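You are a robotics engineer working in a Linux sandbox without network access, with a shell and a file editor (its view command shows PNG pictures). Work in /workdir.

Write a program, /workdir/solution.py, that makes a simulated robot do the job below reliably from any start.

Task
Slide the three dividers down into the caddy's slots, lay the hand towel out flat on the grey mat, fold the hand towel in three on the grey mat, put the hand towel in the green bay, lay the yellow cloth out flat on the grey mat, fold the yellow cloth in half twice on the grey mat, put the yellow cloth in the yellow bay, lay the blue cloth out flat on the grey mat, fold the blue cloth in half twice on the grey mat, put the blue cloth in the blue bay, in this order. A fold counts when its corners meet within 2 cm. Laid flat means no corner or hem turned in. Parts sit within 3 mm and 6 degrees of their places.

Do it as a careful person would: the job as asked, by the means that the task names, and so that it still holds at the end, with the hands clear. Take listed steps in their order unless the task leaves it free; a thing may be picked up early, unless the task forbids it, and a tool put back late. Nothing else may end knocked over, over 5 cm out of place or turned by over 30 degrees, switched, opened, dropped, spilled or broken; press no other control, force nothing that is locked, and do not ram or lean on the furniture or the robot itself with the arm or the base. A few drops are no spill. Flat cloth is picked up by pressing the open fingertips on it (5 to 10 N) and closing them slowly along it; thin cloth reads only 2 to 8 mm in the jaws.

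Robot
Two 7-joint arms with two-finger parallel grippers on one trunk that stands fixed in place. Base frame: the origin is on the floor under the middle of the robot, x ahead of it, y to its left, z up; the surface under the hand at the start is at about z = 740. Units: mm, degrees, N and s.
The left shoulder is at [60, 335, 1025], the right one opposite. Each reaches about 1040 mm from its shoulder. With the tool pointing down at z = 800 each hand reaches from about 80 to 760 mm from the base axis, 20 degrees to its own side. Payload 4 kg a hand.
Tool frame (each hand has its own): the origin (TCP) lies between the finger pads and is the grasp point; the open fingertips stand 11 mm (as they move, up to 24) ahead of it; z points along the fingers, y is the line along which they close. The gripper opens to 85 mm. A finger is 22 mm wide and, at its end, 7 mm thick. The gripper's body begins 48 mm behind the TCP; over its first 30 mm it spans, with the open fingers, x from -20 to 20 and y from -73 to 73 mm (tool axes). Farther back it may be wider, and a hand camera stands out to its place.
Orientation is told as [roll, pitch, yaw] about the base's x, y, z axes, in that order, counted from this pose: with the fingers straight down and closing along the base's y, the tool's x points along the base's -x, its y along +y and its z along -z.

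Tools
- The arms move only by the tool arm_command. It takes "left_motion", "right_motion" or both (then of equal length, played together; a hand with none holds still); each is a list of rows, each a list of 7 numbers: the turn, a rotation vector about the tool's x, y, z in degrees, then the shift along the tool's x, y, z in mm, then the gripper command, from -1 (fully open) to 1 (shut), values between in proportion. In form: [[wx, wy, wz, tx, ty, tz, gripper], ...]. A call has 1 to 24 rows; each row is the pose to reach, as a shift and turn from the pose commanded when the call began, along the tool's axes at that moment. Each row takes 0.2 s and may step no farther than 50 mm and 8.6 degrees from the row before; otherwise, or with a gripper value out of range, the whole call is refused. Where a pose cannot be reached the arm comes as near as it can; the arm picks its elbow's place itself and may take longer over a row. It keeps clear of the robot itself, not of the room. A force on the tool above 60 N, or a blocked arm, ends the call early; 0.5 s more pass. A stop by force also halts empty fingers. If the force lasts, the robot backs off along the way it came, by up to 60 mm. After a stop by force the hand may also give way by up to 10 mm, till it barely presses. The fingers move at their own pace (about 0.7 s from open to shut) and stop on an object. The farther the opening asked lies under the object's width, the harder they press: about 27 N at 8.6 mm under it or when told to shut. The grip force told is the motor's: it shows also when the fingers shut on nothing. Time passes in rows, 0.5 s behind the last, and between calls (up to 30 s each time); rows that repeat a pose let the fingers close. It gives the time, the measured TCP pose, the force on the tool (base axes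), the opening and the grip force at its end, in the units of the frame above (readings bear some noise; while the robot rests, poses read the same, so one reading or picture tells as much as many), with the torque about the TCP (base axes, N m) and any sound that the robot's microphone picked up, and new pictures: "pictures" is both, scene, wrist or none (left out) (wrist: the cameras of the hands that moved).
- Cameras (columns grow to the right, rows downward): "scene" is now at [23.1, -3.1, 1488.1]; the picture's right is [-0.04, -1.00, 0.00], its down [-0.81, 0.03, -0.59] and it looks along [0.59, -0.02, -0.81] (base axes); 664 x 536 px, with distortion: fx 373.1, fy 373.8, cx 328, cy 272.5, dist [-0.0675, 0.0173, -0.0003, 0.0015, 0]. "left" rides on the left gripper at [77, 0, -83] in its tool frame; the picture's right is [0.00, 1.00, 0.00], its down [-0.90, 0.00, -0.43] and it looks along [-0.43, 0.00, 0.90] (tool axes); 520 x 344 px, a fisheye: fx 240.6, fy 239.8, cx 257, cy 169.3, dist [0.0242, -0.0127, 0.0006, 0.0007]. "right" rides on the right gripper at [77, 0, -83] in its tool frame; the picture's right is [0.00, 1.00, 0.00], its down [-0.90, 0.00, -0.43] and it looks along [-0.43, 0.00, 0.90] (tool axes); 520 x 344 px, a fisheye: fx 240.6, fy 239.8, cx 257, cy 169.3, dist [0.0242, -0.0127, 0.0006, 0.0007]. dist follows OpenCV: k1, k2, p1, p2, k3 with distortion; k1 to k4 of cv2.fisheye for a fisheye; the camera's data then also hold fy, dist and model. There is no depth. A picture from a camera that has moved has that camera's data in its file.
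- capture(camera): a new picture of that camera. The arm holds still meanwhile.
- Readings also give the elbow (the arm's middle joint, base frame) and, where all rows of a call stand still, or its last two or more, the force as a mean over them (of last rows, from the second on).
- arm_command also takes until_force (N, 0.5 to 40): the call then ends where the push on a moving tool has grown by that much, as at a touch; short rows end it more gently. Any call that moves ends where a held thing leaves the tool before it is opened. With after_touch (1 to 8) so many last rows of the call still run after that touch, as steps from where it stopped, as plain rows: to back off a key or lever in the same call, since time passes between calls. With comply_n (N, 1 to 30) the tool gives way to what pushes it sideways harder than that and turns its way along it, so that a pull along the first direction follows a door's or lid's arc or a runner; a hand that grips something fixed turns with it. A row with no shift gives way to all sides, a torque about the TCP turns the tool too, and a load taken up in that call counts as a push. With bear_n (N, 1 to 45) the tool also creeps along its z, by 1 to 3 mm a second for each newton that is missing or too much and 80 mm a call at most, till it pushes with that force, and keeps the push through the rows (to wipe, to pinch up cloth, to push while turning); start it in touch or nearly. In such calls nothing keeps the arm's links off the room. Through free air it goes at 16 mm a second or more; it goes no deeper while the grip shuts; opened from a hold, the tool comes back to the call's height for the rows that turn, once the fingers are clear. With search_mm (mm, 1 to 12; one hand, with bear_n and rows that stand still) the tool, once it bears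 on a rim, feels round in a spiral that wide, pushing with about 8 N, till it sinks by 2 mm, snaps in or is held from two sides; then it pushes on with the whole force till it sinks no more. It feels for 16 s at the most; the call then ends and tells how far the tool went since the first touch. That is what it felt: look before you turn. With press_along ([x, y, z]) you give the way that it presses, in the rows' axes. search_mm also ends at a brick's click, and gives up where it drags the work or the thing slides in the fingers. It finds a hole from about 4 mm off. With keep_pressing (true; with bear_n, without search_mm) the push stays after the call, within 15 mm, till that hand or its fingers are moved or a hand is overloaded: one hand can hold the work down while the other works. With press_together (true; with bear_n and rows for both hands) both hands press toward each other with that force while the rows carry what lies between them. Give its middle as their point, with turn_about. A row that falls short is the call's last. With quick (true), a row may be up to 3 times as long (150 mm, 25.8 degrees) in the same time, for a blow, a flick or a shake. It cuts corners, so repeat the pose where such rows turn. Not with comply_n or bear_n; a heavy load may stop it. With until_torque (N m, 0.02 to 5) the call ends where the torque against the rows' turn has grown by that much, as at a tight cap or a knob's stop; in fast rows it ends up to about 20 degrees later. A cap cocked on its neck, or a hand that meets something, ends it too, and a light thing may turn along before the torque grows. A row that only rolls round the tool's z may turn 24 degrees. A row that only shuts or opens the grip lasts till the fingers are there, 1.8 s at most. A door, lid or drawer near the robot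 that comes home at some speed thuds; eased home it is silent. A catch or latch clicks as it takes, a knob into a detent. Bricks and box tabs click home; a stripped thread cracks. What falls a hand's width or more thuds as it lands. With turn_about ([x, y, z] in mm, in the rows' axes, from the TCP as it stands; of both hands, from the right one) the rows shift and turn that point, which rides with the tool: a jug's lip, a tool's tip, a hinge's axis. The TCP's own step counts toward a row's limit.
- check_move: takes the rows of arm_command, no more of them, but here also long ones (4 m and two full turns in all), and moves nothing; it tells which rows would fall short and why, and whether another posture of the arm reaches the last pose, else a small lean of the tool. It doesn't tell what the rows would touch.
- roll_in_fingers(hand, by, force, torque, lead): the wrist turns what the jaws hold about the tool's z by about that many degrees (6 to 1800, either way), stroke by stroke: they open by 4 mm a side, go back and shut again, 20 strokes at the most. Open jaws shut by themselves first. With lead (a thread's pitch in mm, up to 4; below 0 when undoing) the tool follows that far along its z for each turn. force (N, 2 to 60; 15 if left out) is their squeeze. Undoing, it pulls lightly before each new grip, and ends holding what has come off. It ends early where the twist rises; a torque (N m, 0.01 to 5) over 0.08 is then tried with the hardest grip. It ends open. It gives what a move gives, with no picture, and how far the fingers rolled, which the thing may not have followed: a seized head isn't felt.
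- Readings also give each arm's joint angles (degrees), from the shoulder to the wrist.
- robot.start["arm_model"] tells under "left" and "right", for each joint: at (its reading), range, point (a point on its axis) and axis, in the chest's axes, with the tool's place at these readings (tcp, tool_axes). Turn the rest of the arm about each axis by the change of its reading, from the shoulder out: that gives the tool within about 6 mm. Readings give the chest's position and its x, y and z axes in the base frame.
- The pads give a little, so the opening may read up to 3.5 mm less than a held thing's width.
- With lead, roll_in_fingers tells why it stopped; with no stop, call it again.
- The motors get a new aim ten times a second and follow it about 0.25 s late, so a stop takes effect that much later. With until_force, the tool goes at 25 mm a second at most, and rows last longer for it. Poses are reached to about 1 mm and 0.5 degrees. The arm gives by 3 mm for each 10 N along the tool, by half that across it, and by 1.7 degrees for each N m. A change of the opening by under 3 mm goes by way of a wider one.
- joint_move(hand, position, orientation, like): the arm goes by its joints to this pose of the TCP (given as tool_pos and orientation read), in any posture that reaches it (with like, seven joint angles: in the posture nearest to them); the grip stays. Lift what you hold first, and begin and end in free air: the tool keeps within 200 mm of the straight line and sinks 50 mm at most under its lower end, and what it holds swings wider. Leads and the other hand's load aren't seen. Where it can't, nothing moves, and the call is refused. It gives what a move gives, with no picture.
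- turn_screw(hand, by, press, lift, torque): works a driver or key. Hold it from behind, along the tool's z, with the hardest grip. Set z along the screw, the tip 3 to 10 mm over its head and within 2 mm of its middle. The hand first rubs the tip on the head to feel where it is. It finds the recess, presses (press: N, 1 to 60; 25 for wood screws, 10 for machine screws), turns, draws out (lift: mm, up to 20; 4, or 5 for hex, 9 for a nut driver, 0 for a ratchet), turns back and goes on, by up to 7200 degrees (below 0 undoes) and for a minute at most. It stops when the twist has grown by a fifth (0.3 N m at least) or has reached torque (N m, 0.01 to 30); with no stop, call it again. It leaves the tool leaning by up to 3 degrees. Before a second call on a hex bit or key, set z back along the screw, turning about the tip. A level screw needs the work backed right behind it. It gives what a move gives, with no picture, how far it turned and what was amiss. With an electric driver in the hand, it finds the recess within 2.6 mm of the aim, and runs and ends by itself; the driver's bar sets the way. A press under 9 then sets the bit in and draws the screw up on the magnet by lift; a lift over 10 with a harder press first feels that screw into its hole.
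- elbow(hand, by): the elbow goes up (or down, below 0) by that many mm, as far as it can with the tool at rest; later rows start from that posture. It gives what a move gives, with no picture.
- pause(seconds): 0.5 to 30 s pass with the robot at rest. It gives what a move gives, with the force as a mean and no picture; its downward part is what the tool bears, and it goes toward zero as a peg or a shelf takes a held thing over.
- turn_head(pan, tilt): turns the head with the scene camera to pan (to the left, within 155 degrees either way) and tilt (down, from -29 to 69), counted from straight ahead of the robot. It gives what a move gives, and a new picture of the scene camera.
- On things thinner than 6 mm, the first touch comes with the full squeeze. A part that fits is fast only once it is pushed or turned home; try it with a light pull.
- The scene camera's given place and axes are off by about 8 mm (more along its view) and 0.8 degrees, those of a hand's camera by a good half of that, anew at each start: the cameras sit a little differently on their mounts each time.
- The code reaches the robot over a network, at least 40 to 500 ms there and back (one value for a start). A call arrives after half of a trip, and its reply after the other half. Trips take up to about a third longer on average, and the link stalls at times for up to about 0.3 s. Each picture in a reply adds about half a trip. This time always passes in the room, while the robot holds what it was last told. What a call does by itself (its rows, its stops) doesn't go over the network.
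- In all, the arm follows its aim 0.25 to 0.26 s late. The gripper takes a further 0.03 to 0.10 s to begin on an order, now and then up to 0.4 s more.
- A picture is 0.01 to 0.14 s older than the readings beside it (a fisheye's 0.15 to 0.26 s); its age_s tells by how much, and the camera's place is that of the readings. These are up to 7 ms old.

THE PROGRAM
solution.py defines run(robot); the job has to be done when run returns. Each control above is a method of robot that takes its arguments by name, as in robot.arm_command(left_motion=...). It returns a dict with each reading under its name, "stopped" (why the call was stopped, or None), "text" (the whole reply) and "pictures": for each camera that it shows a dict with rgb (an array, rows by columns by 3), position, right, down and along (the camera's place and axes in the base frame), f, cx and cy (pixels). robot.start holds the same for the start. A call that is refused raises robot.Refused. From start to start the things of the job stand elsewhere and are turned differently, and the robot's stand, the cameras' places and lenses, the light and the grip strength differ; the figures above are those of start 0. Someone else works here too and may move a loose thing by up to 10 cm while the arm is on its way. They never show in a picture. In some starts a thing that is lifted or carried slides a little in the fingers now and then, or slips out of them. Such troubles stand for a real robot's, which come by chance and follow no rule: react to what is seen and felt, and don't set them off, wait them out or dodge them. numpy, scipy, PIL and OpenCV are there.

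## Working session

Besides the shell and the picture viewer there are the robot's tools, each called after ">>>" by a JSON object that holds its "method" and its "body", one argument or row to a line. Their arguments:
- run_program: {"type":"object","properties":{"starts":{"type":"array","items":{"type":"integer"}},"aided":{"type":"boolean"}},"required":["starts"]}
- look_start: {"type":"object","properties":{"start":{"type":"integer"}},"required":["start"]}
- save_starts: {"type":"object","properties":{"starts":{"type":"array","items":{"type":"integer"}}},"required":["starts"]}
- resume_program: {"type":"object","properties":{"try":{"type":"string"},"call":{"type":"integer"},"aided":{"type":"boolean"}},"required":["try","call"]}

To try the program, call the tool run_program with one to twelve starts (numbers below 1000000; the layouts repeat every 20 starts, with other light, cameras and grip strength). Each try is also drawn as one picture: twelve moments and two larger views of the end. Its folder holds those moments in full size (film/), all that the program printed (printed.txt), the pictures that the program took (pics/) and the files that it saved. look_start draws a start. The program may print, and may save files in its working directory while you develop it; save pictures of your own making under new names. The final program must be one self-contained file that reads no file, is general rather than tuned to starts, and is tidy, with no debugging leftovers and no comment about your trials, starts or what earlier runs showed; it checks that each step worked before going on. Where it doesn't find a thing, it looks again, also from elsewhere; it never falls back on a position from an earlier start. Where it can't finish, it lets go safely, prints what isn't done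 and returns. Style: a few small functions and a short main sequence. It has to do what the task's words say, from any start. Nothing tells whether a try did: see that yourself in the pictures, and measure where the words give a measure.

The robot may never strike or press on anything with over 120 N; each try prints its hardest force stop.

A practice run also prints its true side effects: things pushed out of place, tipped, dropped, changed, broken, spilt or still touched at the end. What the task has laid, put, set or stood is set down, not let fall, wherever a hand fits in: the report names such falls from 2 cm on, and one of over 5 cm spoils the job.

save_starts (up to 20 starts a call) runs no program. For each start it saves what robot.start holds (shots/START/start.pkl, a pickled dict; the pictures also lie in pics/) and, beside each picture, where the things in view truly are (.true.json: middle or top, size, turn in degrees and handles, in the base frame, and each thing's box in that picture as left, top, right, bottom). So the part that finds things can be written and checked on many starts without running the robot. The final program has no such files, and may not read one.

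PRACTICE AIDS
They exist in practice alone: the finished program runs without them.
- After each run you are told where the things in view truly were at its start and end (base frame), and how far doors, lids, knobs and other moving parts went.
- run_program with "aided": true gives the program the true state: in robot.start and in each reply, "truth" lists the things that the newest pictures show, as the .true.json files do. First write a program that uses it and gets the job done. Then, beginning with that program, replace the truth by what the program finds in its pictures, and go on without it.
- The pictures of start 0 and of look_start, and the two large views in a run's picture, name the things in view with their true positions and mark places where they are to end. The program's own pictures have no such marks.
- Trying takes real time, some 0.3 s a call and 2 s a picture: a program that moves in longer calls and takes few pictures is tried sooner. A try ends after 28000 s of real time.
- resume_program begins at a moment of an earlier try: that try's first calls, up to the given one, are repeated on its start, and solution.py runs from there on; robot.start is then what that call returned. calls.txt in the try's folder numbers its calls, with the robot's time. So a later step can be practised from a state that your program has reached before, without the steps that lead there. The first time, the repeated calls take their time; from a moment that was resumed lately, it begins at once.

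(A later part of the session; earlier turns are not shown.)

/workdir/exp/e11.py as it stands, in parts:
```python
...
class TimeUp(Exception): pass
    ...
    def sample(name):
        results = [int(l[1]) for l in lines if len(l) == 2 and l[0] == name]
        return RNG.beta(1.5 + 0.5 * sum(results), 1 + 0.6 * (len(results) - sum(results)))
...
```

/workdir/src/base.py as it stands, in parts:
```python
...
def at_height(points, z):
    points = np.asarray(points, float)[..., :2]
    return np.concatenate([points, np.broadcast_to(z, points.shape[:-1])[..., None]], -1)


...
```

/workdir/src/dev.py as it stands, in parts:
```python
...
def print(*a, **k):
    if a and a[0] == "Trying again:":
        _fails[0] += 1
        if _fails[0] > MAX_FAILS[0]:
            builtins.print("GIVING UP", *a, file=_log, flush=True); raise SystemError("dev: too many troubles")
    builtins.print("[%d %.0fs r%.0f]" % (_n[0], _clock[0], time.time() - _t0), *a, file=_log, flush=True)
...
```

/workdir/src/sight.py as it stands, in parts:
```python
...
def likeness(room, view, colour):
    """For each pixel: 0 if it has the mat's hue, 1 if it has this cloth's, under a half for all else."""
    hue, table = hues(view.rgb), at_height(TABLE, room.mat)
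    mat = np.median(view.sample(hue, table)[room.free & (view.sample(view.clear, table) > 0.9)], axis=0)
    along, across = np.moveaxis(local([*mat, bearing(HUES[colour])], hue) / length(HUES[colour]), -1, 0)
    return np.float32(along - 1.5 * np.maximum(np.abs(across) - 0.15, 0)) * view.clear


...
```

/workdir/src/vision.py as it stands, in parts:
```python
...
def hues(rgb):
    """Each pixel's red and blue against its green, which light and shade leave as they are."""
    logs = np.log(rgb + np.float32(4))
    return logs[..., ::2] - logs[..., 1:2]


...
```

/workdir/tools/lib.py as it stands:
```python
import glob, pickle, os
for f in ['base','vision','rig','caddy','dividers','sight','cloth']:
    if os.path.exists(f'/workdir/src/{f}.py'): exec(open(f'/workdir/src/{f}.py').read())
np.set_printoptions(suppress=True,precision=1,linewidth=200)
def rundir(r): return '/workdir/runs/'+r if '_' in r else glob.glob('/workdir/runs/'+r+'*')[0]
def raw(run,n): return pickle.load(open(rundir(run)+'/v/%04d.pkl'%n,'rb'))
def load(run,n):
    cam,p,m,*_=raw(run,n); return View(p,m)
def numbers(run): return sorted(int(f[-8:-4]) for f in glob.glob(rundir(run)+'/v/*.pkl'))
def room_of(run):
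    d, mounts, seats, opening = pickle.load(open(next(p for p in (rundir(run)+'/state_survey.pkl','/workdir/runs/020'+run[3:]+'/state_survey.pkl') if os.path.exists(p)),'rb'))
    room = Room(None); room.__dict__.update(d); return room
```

View /workdir/view/m.png

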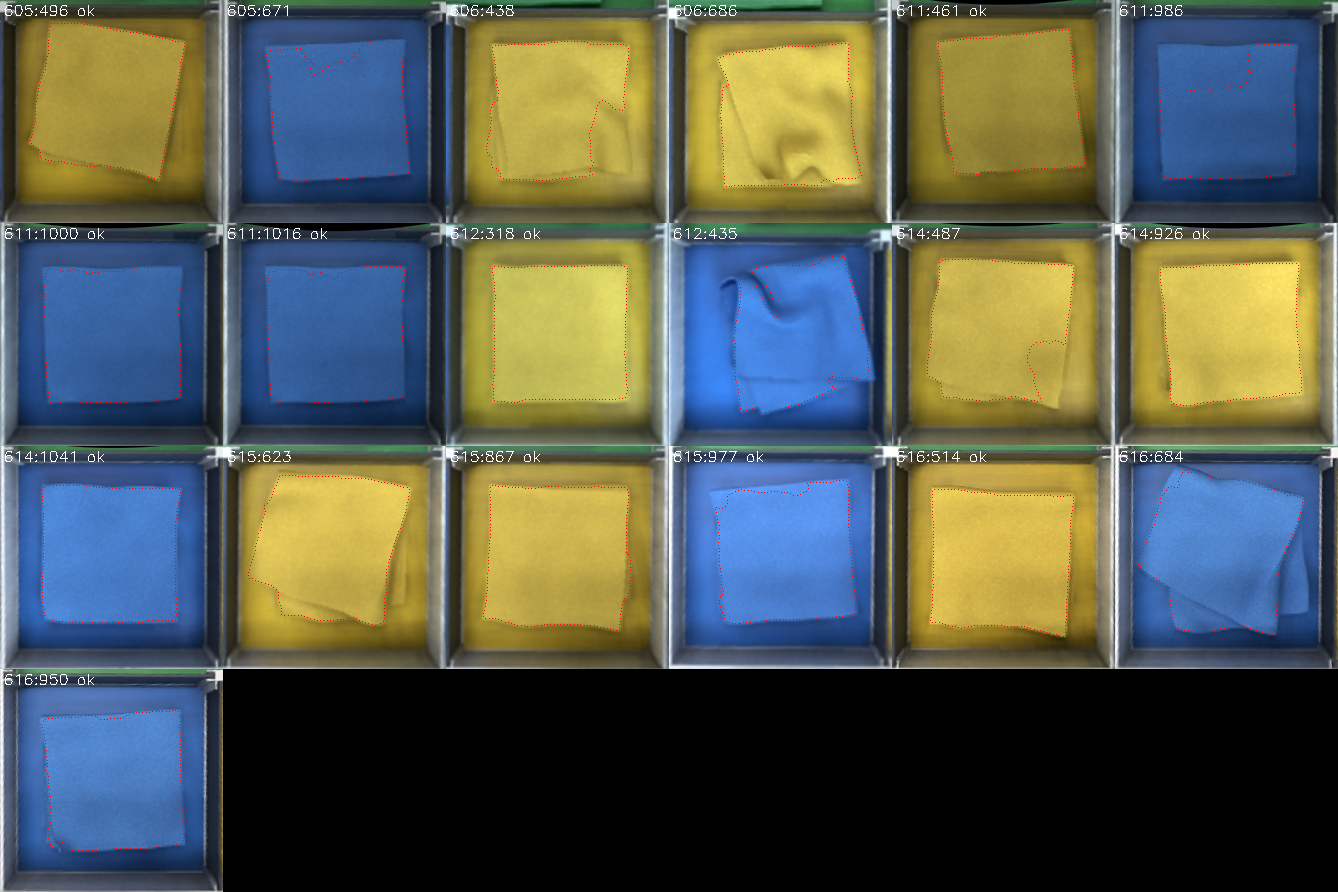

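View /workdir/view/m2.png

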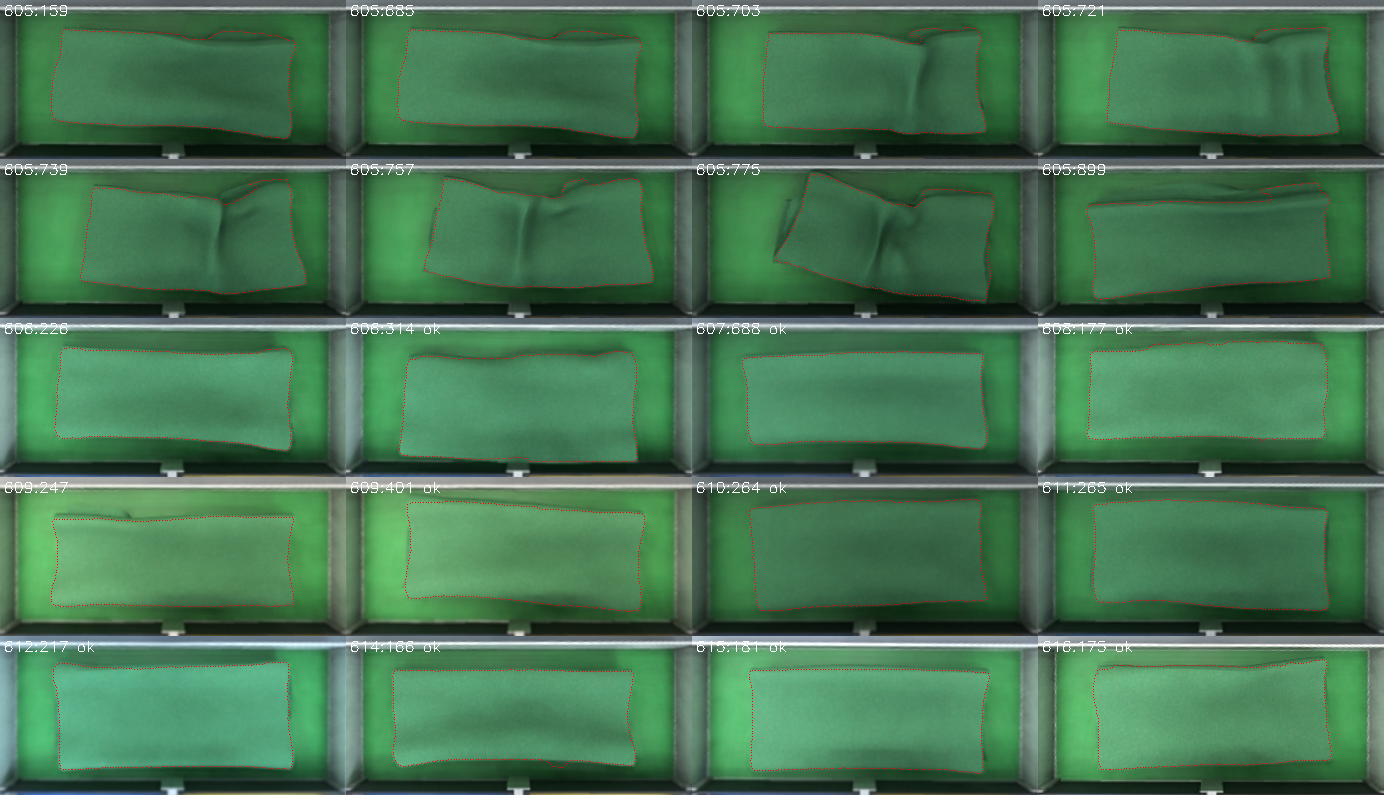

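```bash
cd /workdir && cat tools/om.py; grep -n "SEEN green" runs/023_start607/log.txt | awk '{print $1,$2}' | tr '\n' ' '; python3 tools/om.py 023 0.36 607:340-660 605:990-1130 609:430-760 610:700-1000; sed -n '/^\[60[0-9] /,/^\[64[0-9] /p' runs/023_start609/log.txt | cut -c1-220;  awk '$1>=600 && $1<=634' runs/023_start609/spy.txt | sed -E 's/, \[[-0-9., ]{30,}\]\)/)/g; s/_motion//g; s/\.[0-9]//g' | cut -c1-200
```

```text
import sys, cv2, numpy as np, glob
# usage: om.py run scale starts... -> rows of o/*.png per start
run, sc = sys.argv[1], float(sys.argv[2]); rows=[]
cols=int(1800/(440*sc))
for s in sys.argv[3:]:
    s,_,rng=s.partition(':'); lo,hi=map(int,rng.split('-')) if rng else (0,99999)
    ims=[cv2.resize(cv2.resize(cv2.imread(f),(440,440)),None,fx=sc,fy=sc,interpolation=cv2.INTER_AREA) for f in sorted(glob.glob('/workdir/runs/%s_start%s/o/0*.png'%(run,s))) if lo<=int(f.split('/')[-1][:4])<=hi]
    for i in range(0,len(ims),cols): part=ims[i:i+cols]; rows.append(np.hstack(part+[part[0]*0]*(cols-len(part))))
cv2.imwrite('/workdir/view/m.png',np.vstack(rows))
19:[100 234s 21:[114 275s 23:[129 315s 25:[144 349s 27:[160 384s 29:[175 416s 31:[193 458s 33:[206 493s 35:[220 527s 37:[236 564s 39:[253 608s 41:[266 644s 43:[278 672s 45:[296 716s 47:[312 756s 49:[328 799s 51:[341 838s 53:[353 869s 56:[368 906s 59:[383 942s 62:[398 978s 64:[413 1011s 66:[429 1045s 68:[444 1080s 71:[459 1112s 73:[477 1148s 75:[494 1182s 77:[511 1217s 79:[526 1252s 81:[542 1287s 83:[558 1323s 85:[573 1356s 87:[588 1390s 89:[603 1425s 91:[618 1460s 93:[638 1508s 95:[653 1548s 97:[666 1584s [602 1533s r2600] PINCH spread {'left': ([342.0, 339.0, 4.0, -90.0], 2.4), 'right': ([340.0, 127.0, 4.0, -95.0], 2.4)}
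[613 1561s r2649] SEEN yellow after spread [274.6 228.4 286.   45. ] misfit 58.5 share 0.648 at [371. 212.] seams 0.008 lacks [4, 11, 8, 34]
[621 1581s r2674] PINCH spread {'right': ([300.0, 158.0, -4.0, -180.0], 2.2), 'left': ([508.0, 154.0, 4.0, -3.0], 1.8)}
[621 1581s r2674] CLASH -3 {'right': ([298.0, 157.0, 772.0, -4.0, 8.0, 180.0], [333.0, 148.0, 1060.0, -0.0, 9.0, -135.0]), 'left': ([510.0, 152.0, 773.0, 4.0, 5.0, -3.0], [477.0, 292.0, 1060.0, 0.0, 9.0, 45.0])}
[623 1586s r2688] CLASH -1 {'right': ([323.0, 138.0, 1061.0, -0.0, 6.0, -135.0], [515.0, 131.0, 774.0, 47.0, 1.0, 0.0]), 'left': ([486.0, 300.0, 1060.0, 0.0, 5.0, 45.0], [293.0, 132.0, 775.0, -43.0, 7.0, 180.0])}
[630 1604s r2725] SEEN yellow after spread [241.8 208.8 209.9 106.2] misfit 43.4 share 0.571 at [370. 220.] seams 0.007 lacks [4, 9, 19, 18]
[636 1618s r2744] PINCH spread {'left': ([340.0, 325.0, 4.0, -90.0], 2.4), 'right': ([337.0, 137.0, 4.0, -93.0], 2.4)}
[637 1622s r2753] CLASH -1 {'left': ([407.0, 306.0, 1060.0, 0.0, -0.0, -91.0], [407.0, 368.0, 1061.0, 0.0, 0.0, -91.0]), 'right': ([401.0, 135.0, 1061.0, 0.0, 0.0, -91.0], [403.0, 72.0, 1061.0, 0.0, 0.0, -91.0])}
[646 1645s r2797] SEEN yellow after spread [233.2 237.7 207.5 183. ] misfit 64.0 share 0.806 at [407. 224.] seams 0.078 lacks [1, 8, 18, 1]
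600 arm_command {'left': 4, 'right': 4, 'bear_n': 10} 1528 ([310, 333, 762], [3, 14, -90], [-2, -1, 9], 59, 2) ([309, 128, 761], [3, 5, -94], [-1, -3, 10], 59, 2) None
601 arm_command {'left': 13, 'right': 13, 'bear_n': 10} 1531 ([342, 330, 766], [4, 14, -90], [-0, -0, 9], 2, 27) ([337, 127, 765], [4, 5, -94], [-1, 0, 10], 6, 5) None
602 arm_command {'left': 3, 'right': 3} 1533 ([341, 331, 776], [3, 14, -90], [0, 0, -0], 2, 27) ([338, 125, 772], [3, 5, -95], [-0, 0, 0], 2, 28) None
603 arm_command {'left': 11, 'right': 11} 1536 ([404, 319, 1060], [0, -0, -90], [-0, -0, -1], 2, 27) ([402, 120, 1062], [0, 0, -90], [0, 0, 0], 2, 27) None
604 arm_command {'left': 10, 'right': 10, 'until_force': 2} 1537 ([405, 327, 1060], [0, -0, -90], [-0, -0, -0], 2, 27) ([403, 111, 1060], [0, 0, -90], [-0, 0, 1], 2, 27) stopped in row 4 (left hand): 
605 arm_command {'left': 17, 'right': 17} 1542 ([508, 486, 988], [-13, 2, -179], [0, -0, 0], 2, 27) ([296, 479, 985], [-31, 8, -179], [0, -0, -0], 2, 27) None
606 arm_command {'left': 16, 'right': 16} 1546 ([506, 131, 775], [-44, -0, 179], [1, 0, 1], 2, 27) ([299, 131, 774], [-45, 0, 179], [-0, 0, -1], 2, 27) None
607 arm_command {'left': 2, 'right': 2} 1547 ([506, 130, 775], [-44, -0, 179], [0, 0, -0], 30, 0) ([299, 131, 774], [-45, 0, 179], [-0, 0, -0], 30, 0) None
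608 arm_command {'left': 5, 'right': 5} 1549 ([506, 105, 866], [-44, -0, 179], [0, 0, 0], 30, 0) ([299, 106, 864], [-45, 0, 179], [-0, 0, 0], 30, 0) None
609 arm_command {'left': 13, 'right': 13} 1552 ([418, 186, 962], [-12, 0, 180], [0, 0, -0], 85, 0) ([337, -59, 917], [-21, 0, -101], [-0, 0, 0], 85, 0) None
610 arm_command {'left': 12, 'right': 12} 1555 ([383, 220, 1003], [0, -0, 179], [-0, 0, -0], 85, 0) ([369, -215, 964], [-0, 0, -30], [0, 0, 0], 85, 0) None
611 elbow {'hand': 'left', 'by': 1820329105405744} 1558 ([383, 220, 1003], [0, -0, 179], [-0, 0, 0], 85, 0) None
612 elbow {'hand': 'right', 'by': 1395297844070542} 1560 ([369, -215, 964], [-0, 0, -30], [0, 0, 0], 85, 0) None
614 arm_command {'left': 15, 'right': 15} 1565 ([452, 165, 904], [2, 2, 78], [-0, 0, 0], 58, 0) ([341, -106, 900], [-2, 4, -119], [-0, -0, -0], 58, 0) None
615 arm_command {'left': 14, 'right': 14} 1569 ([509, 123, 827], [4, 4, -2], [1, -0, -0], 58, 0) ([296, 128, 826], [-3, 8, -179], [-0, -0, 0], 58, 0) None
616 elbow {'hand': 'left', 'by': 714730976152573} 1571 ([509, 123, 827], [4, 4, -2], [1, 0, 0], 58, 0) None
617 arm_command {'right': 2, 'left': 2} 1572 ([507, 122, 788], [4, 4, -3], [0, -0, 1], 58, 0) ([297, 127, 787], [-3, 8, -179], [0, 0, 0], 58, 0) None
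618 arm_command {'right': 6, 'left': 6, 'until_force': 5} 1574 ([508, 123, 762], [4, 4, -2], [0, 0, -0], 58, 0) ([298, 128, 764], [-3, 8, 179], [0, -0, 0], 58, 0) None
619 arm_command {'right': 4, 'left': 4, 'bear_n': 10} 1576 ([508, 120, 760], [3, 3, -2], [-2, -1, 8], 60, 2) ([297, 129, 762], [-3, 8, 179], [-1, -0, 10], 59, 3) None
620 arm_command {'right': 13, 'left': 13, 'bear_n': 10} 1579 ([512, 149, 765], [3, 3, -2], [-0, -2, 9], 7, 11) ([298, 157, 765], [-4, 8, 179], [0, -3, 10], 2, 28) None
621 arm_command {'right': 3, 'left': 3} 1581 ([510, 152, 773], [3, 4, -2], [-0, 0, 2], 1, 27) ([298, 157, 772], [-4, 8, 179], [1, 0, 0], 2, 27) None
622 arm_command {'right': 12, 'left': 12} 1584 ([475, 290, 1060], [0, 8, 45], [-0, 0, -0], 1, 27) ([331, 148, 1060], [0, 9, -135], [0, 0, -0], 2, 28) None
623 arm_command {'right': 10, 'left': 10, 'until_force': 2} 1586 ([486, 300, 1060], [0, 5, 45], [0, -0, 0], 1, 27) ([322, 137, 1060], [-0, 6, -135], [0, 1, 0], 2, 27) stopped in row 5 (left hand): the
624 arm_command {'right': 21, 'left': 21} 1591 ([307, 428, 1000], [0, -10, 157], [1, -0, 0], 1, 27) ([504, 336, 994], [26, 6, -22], [-0, 0, -0], 2, 28) None
625 arm_command {'right': 21, 'left': 21} 1596 ([292, 132, 775], [-42, 7, 179], [-0, -0, -0], 1, 27) ([514, 131, 773], [47, 0, 0], [-0, -0, -0], 2, 27) None
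626 arm_command {'right': 2, 'left': 2} 1598 ([292, 132, 775], [-42, 7, -179], [0, 0, -0], 30, 0) ([514, 131, 773], [47, 0, 0], [0, -0, 0], 29, 0) None
627 arm_command {'right': 5, 'left': 5} 1599 ([292, 106, 865], [-42, 7, 180], [0, 0, 0], 30, 0) ([513, 107, 863], [47, 0, 0], [0, 0, 0], 29, 0) None
628 arm_command {'left': 10, 'right': 10} 1602 ([385, 219, 1007], [0, -0, 179], [-0, 0, -0], 84, 0) ([371, -216, 963], [0, 0, -29], [-0, 0, -0], 85, 0) None
629 elbow {'hand': 'right', 'by': 1899271124433835} 1603 ([371, -215, 963], [0, 0, -29], [-0, -0, -0], 85, 0) None
631 arm_command {'left': 14, 'right': 14} 1608 ([309, 321, 825], [3, 11, -89], [0, -0, 0], 57, 0) ([307, 131, 829], [4, 13, -92], [-0, -0, 0], 58, 0) None
632 arm_command {'left': 2, 'right': 2} 1609 ([309, 320, 787], [3, 11, -90], [-1, -0, 0], 57, 0) ([306, 132, 786], [4, 13, -92], [-0, -0, 0], 58, 0) None
633 arm_command {'left': 5, 'right': 5, 'until_force': 5} 1611 ([310, 319, 763], [3, 11, -90], [-0, -0, 0], 57, 0) ([306, 132, 763], [3, 13, -92], [0, -1, 3], 58, 0) None
634 arm_command {'left': 4, 'right': 4, 'bear_n': 10} 1612 ([310, 319, 761], [2, 11, -90], [-1, -0, 9], 59, 3) ([305, 133, 762], [3, 13, -92], [-2, -2, 8], 59, 2) None
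```

View /workdir/view/m.png

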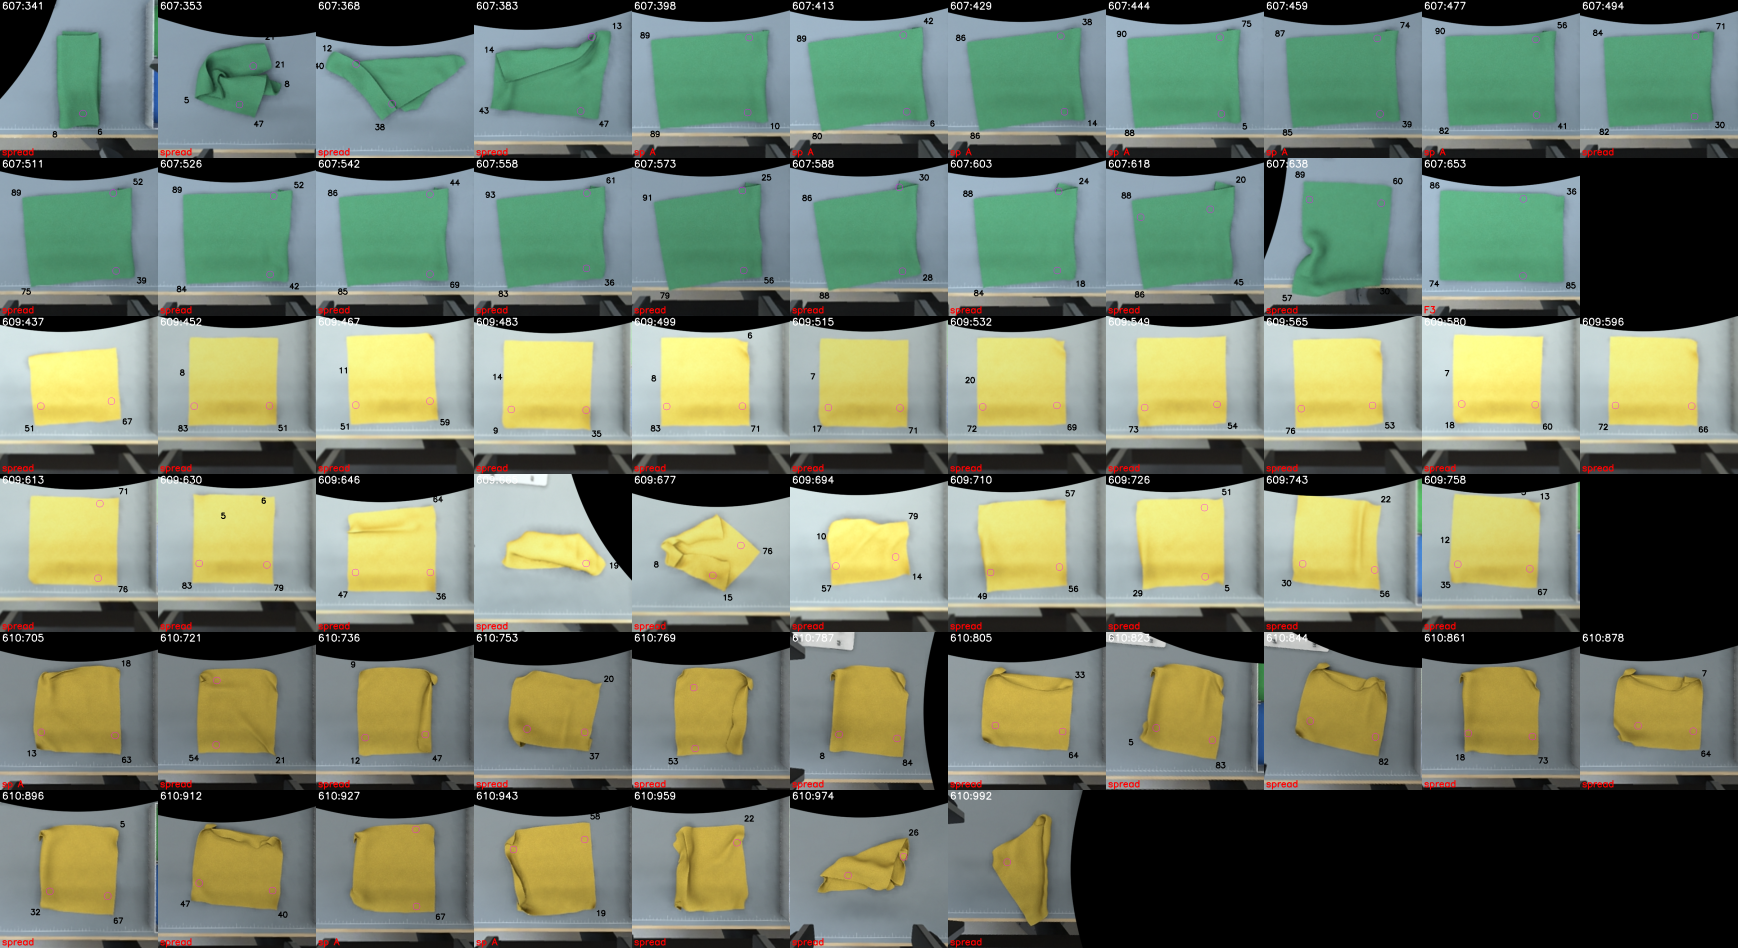

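```bash
cd /workdir && cat > /tmp/v1.py <<'E'
exec(open('/workdir/tools/lib.py').read())
run='023_start609'; room=room_of(run); T=[]
for n in (452,596,694):
    v=load(run,n); l=likeness(room,v,'yellow')
    for x in (290,330,400,450,500,520,560,600):
        p=at_height(np.array([[(x,240),(x,60)]]),744); print(n,x,v.sample(v.rgb,p)[0].tolist(),v.sample(hues(v.rgb),p)[0].round(2).astype(float).round(2).tolist(),v.sample(l,p)[0])
    T.append(np.hstack([v.rgb,np.dstack([np.uint8(np.clip(l*200,0,255))]*3)]))
cv2.imwrite('/workdir/view/m.png',np.vstack(T[:2])[...,::-1])
E
python3 /tmp/v1.py; python3 tools/om.py 023 0.36 605:1030-1130 611:130-230 611:560-960 608:1080-1211 615:380-580 606:1000-1190; cp view/m.png view/m2.png;  python3 /tmp/v1.py >/dev/null
```

```text
452 290 [[213, 200, 97], [142, 155, 158]] [[0.06, -0.7], [-0.08, 0.01]] [ 0.8 -0. ]
452 330 [[192, 170, 71], [141, 152, 155]] [[0.11, -0.84], [-0.07, 0.02]] [ 1. -0.]
452 400 [[216, 205, 102], [157, 169, 170]] [[0.05, -0.68], [-0.07, 0.01]] [ 0.8 -0. ]
452 450 [[219, 216, 118], [165, 177, 177]] [[0.02, -0.59], [-0.07, 0.0]] [0.7 0. ]
452 500 [[221, 219, 121], [166, 176, 177]] [[0.01, -0.58], [-0.06, 0.0]] [0.7 0. ]
452 520 [[221, 219, 124], [168, 180, 179]] [[0.01, -0.56], [-0.06, -0.0]] [0.6 0. ]
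452 560 [[0, 0, 0], [167, 179, 179]] [[0.0, 0.0], [-0.07, -0.0]] [0. 0.]
452 600 [[0, 0, 0], [0, 0, 0]] [[0.0, 0.0], [0.0, 0.0]] [0. 0.]
596 290 [[219, 212, 137], [158, 173, 176]] [[0.03, -0.43], [-0.09, 0.02]] [ 0.5 -0. ]
596 330 [[222, 199, 83], [164, 177, 179]] [[0.1, -0.85], [-0.07, 0.01]] [ 1. -0.]
596 400 [[240, 230, 118], [172, 185, 185]] [[0.04, -0.65], [-0.07, 0.0]] [ 0.7 -0. ]
596 450 [[242, 241, 136], [182, 194, 194]] [[0.0, -0.56], [-0.07, -0.0]] [0.6 0. ]
596 500 [[246, 243, 137], [182, 194, 194]] [[0.01, -0.56], [-0.06, -0.0]] [0.6 0. ]
596 520 [[246, 242, 134], [181, 193, 193]] [[0.01, -0.58], [-0.06, 0.0]] [0.6 0. ]
596 560 [[0, 0, 0], [185, 198, 197]] [[0.0, 0.0], [-0.07, -0.0]] [0. 0.]
596 600 [[0, 0, 0], [0, 0, 0]] [[0.0, 0.0], [0.0, 0.0]] [0. 0.]
694 290 [[181, 198, 203], [167, 183, 186]] [[-0.09, 0.02], [-0.09, 0.02]] [-0. -0.]
694 330 [[235, 212, 89], [171, 186, 190]] [[0.1, -0.84], [-0.08, 0.02]] [ 1. -0.]
694 400 [[253, 235, 113], [182, 195, 196]] [[0.07, -0.71], [-0.07, 0.0]] [0.8 0. ]
694 450 [[255, 245, 123], [191, 205, 205]] [[0.04, -0.67], [-0.07, 0.0]] [0.8 0. ]
694 500 [[180, 189, 190], [195, 208, 208]] [[-0.05, 0.01], [-0.06, 0.0]] [0. 0.]
694 520 [[210, 224, 225], [194, 208, 208]] [[-0.06, 0.0], [-0.07, -0.0]] [0. 0.]
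694 560 [[139, 148, 148], [197, 210, 210]] [[-0.04, 0.0], [-0.06, -0.0]] [0. 0.]
694 600 [[0, 0, 0], [0, 0, 0]] [[0.0, 0.0], [0.0, 0.0]] [0. 0.]
```

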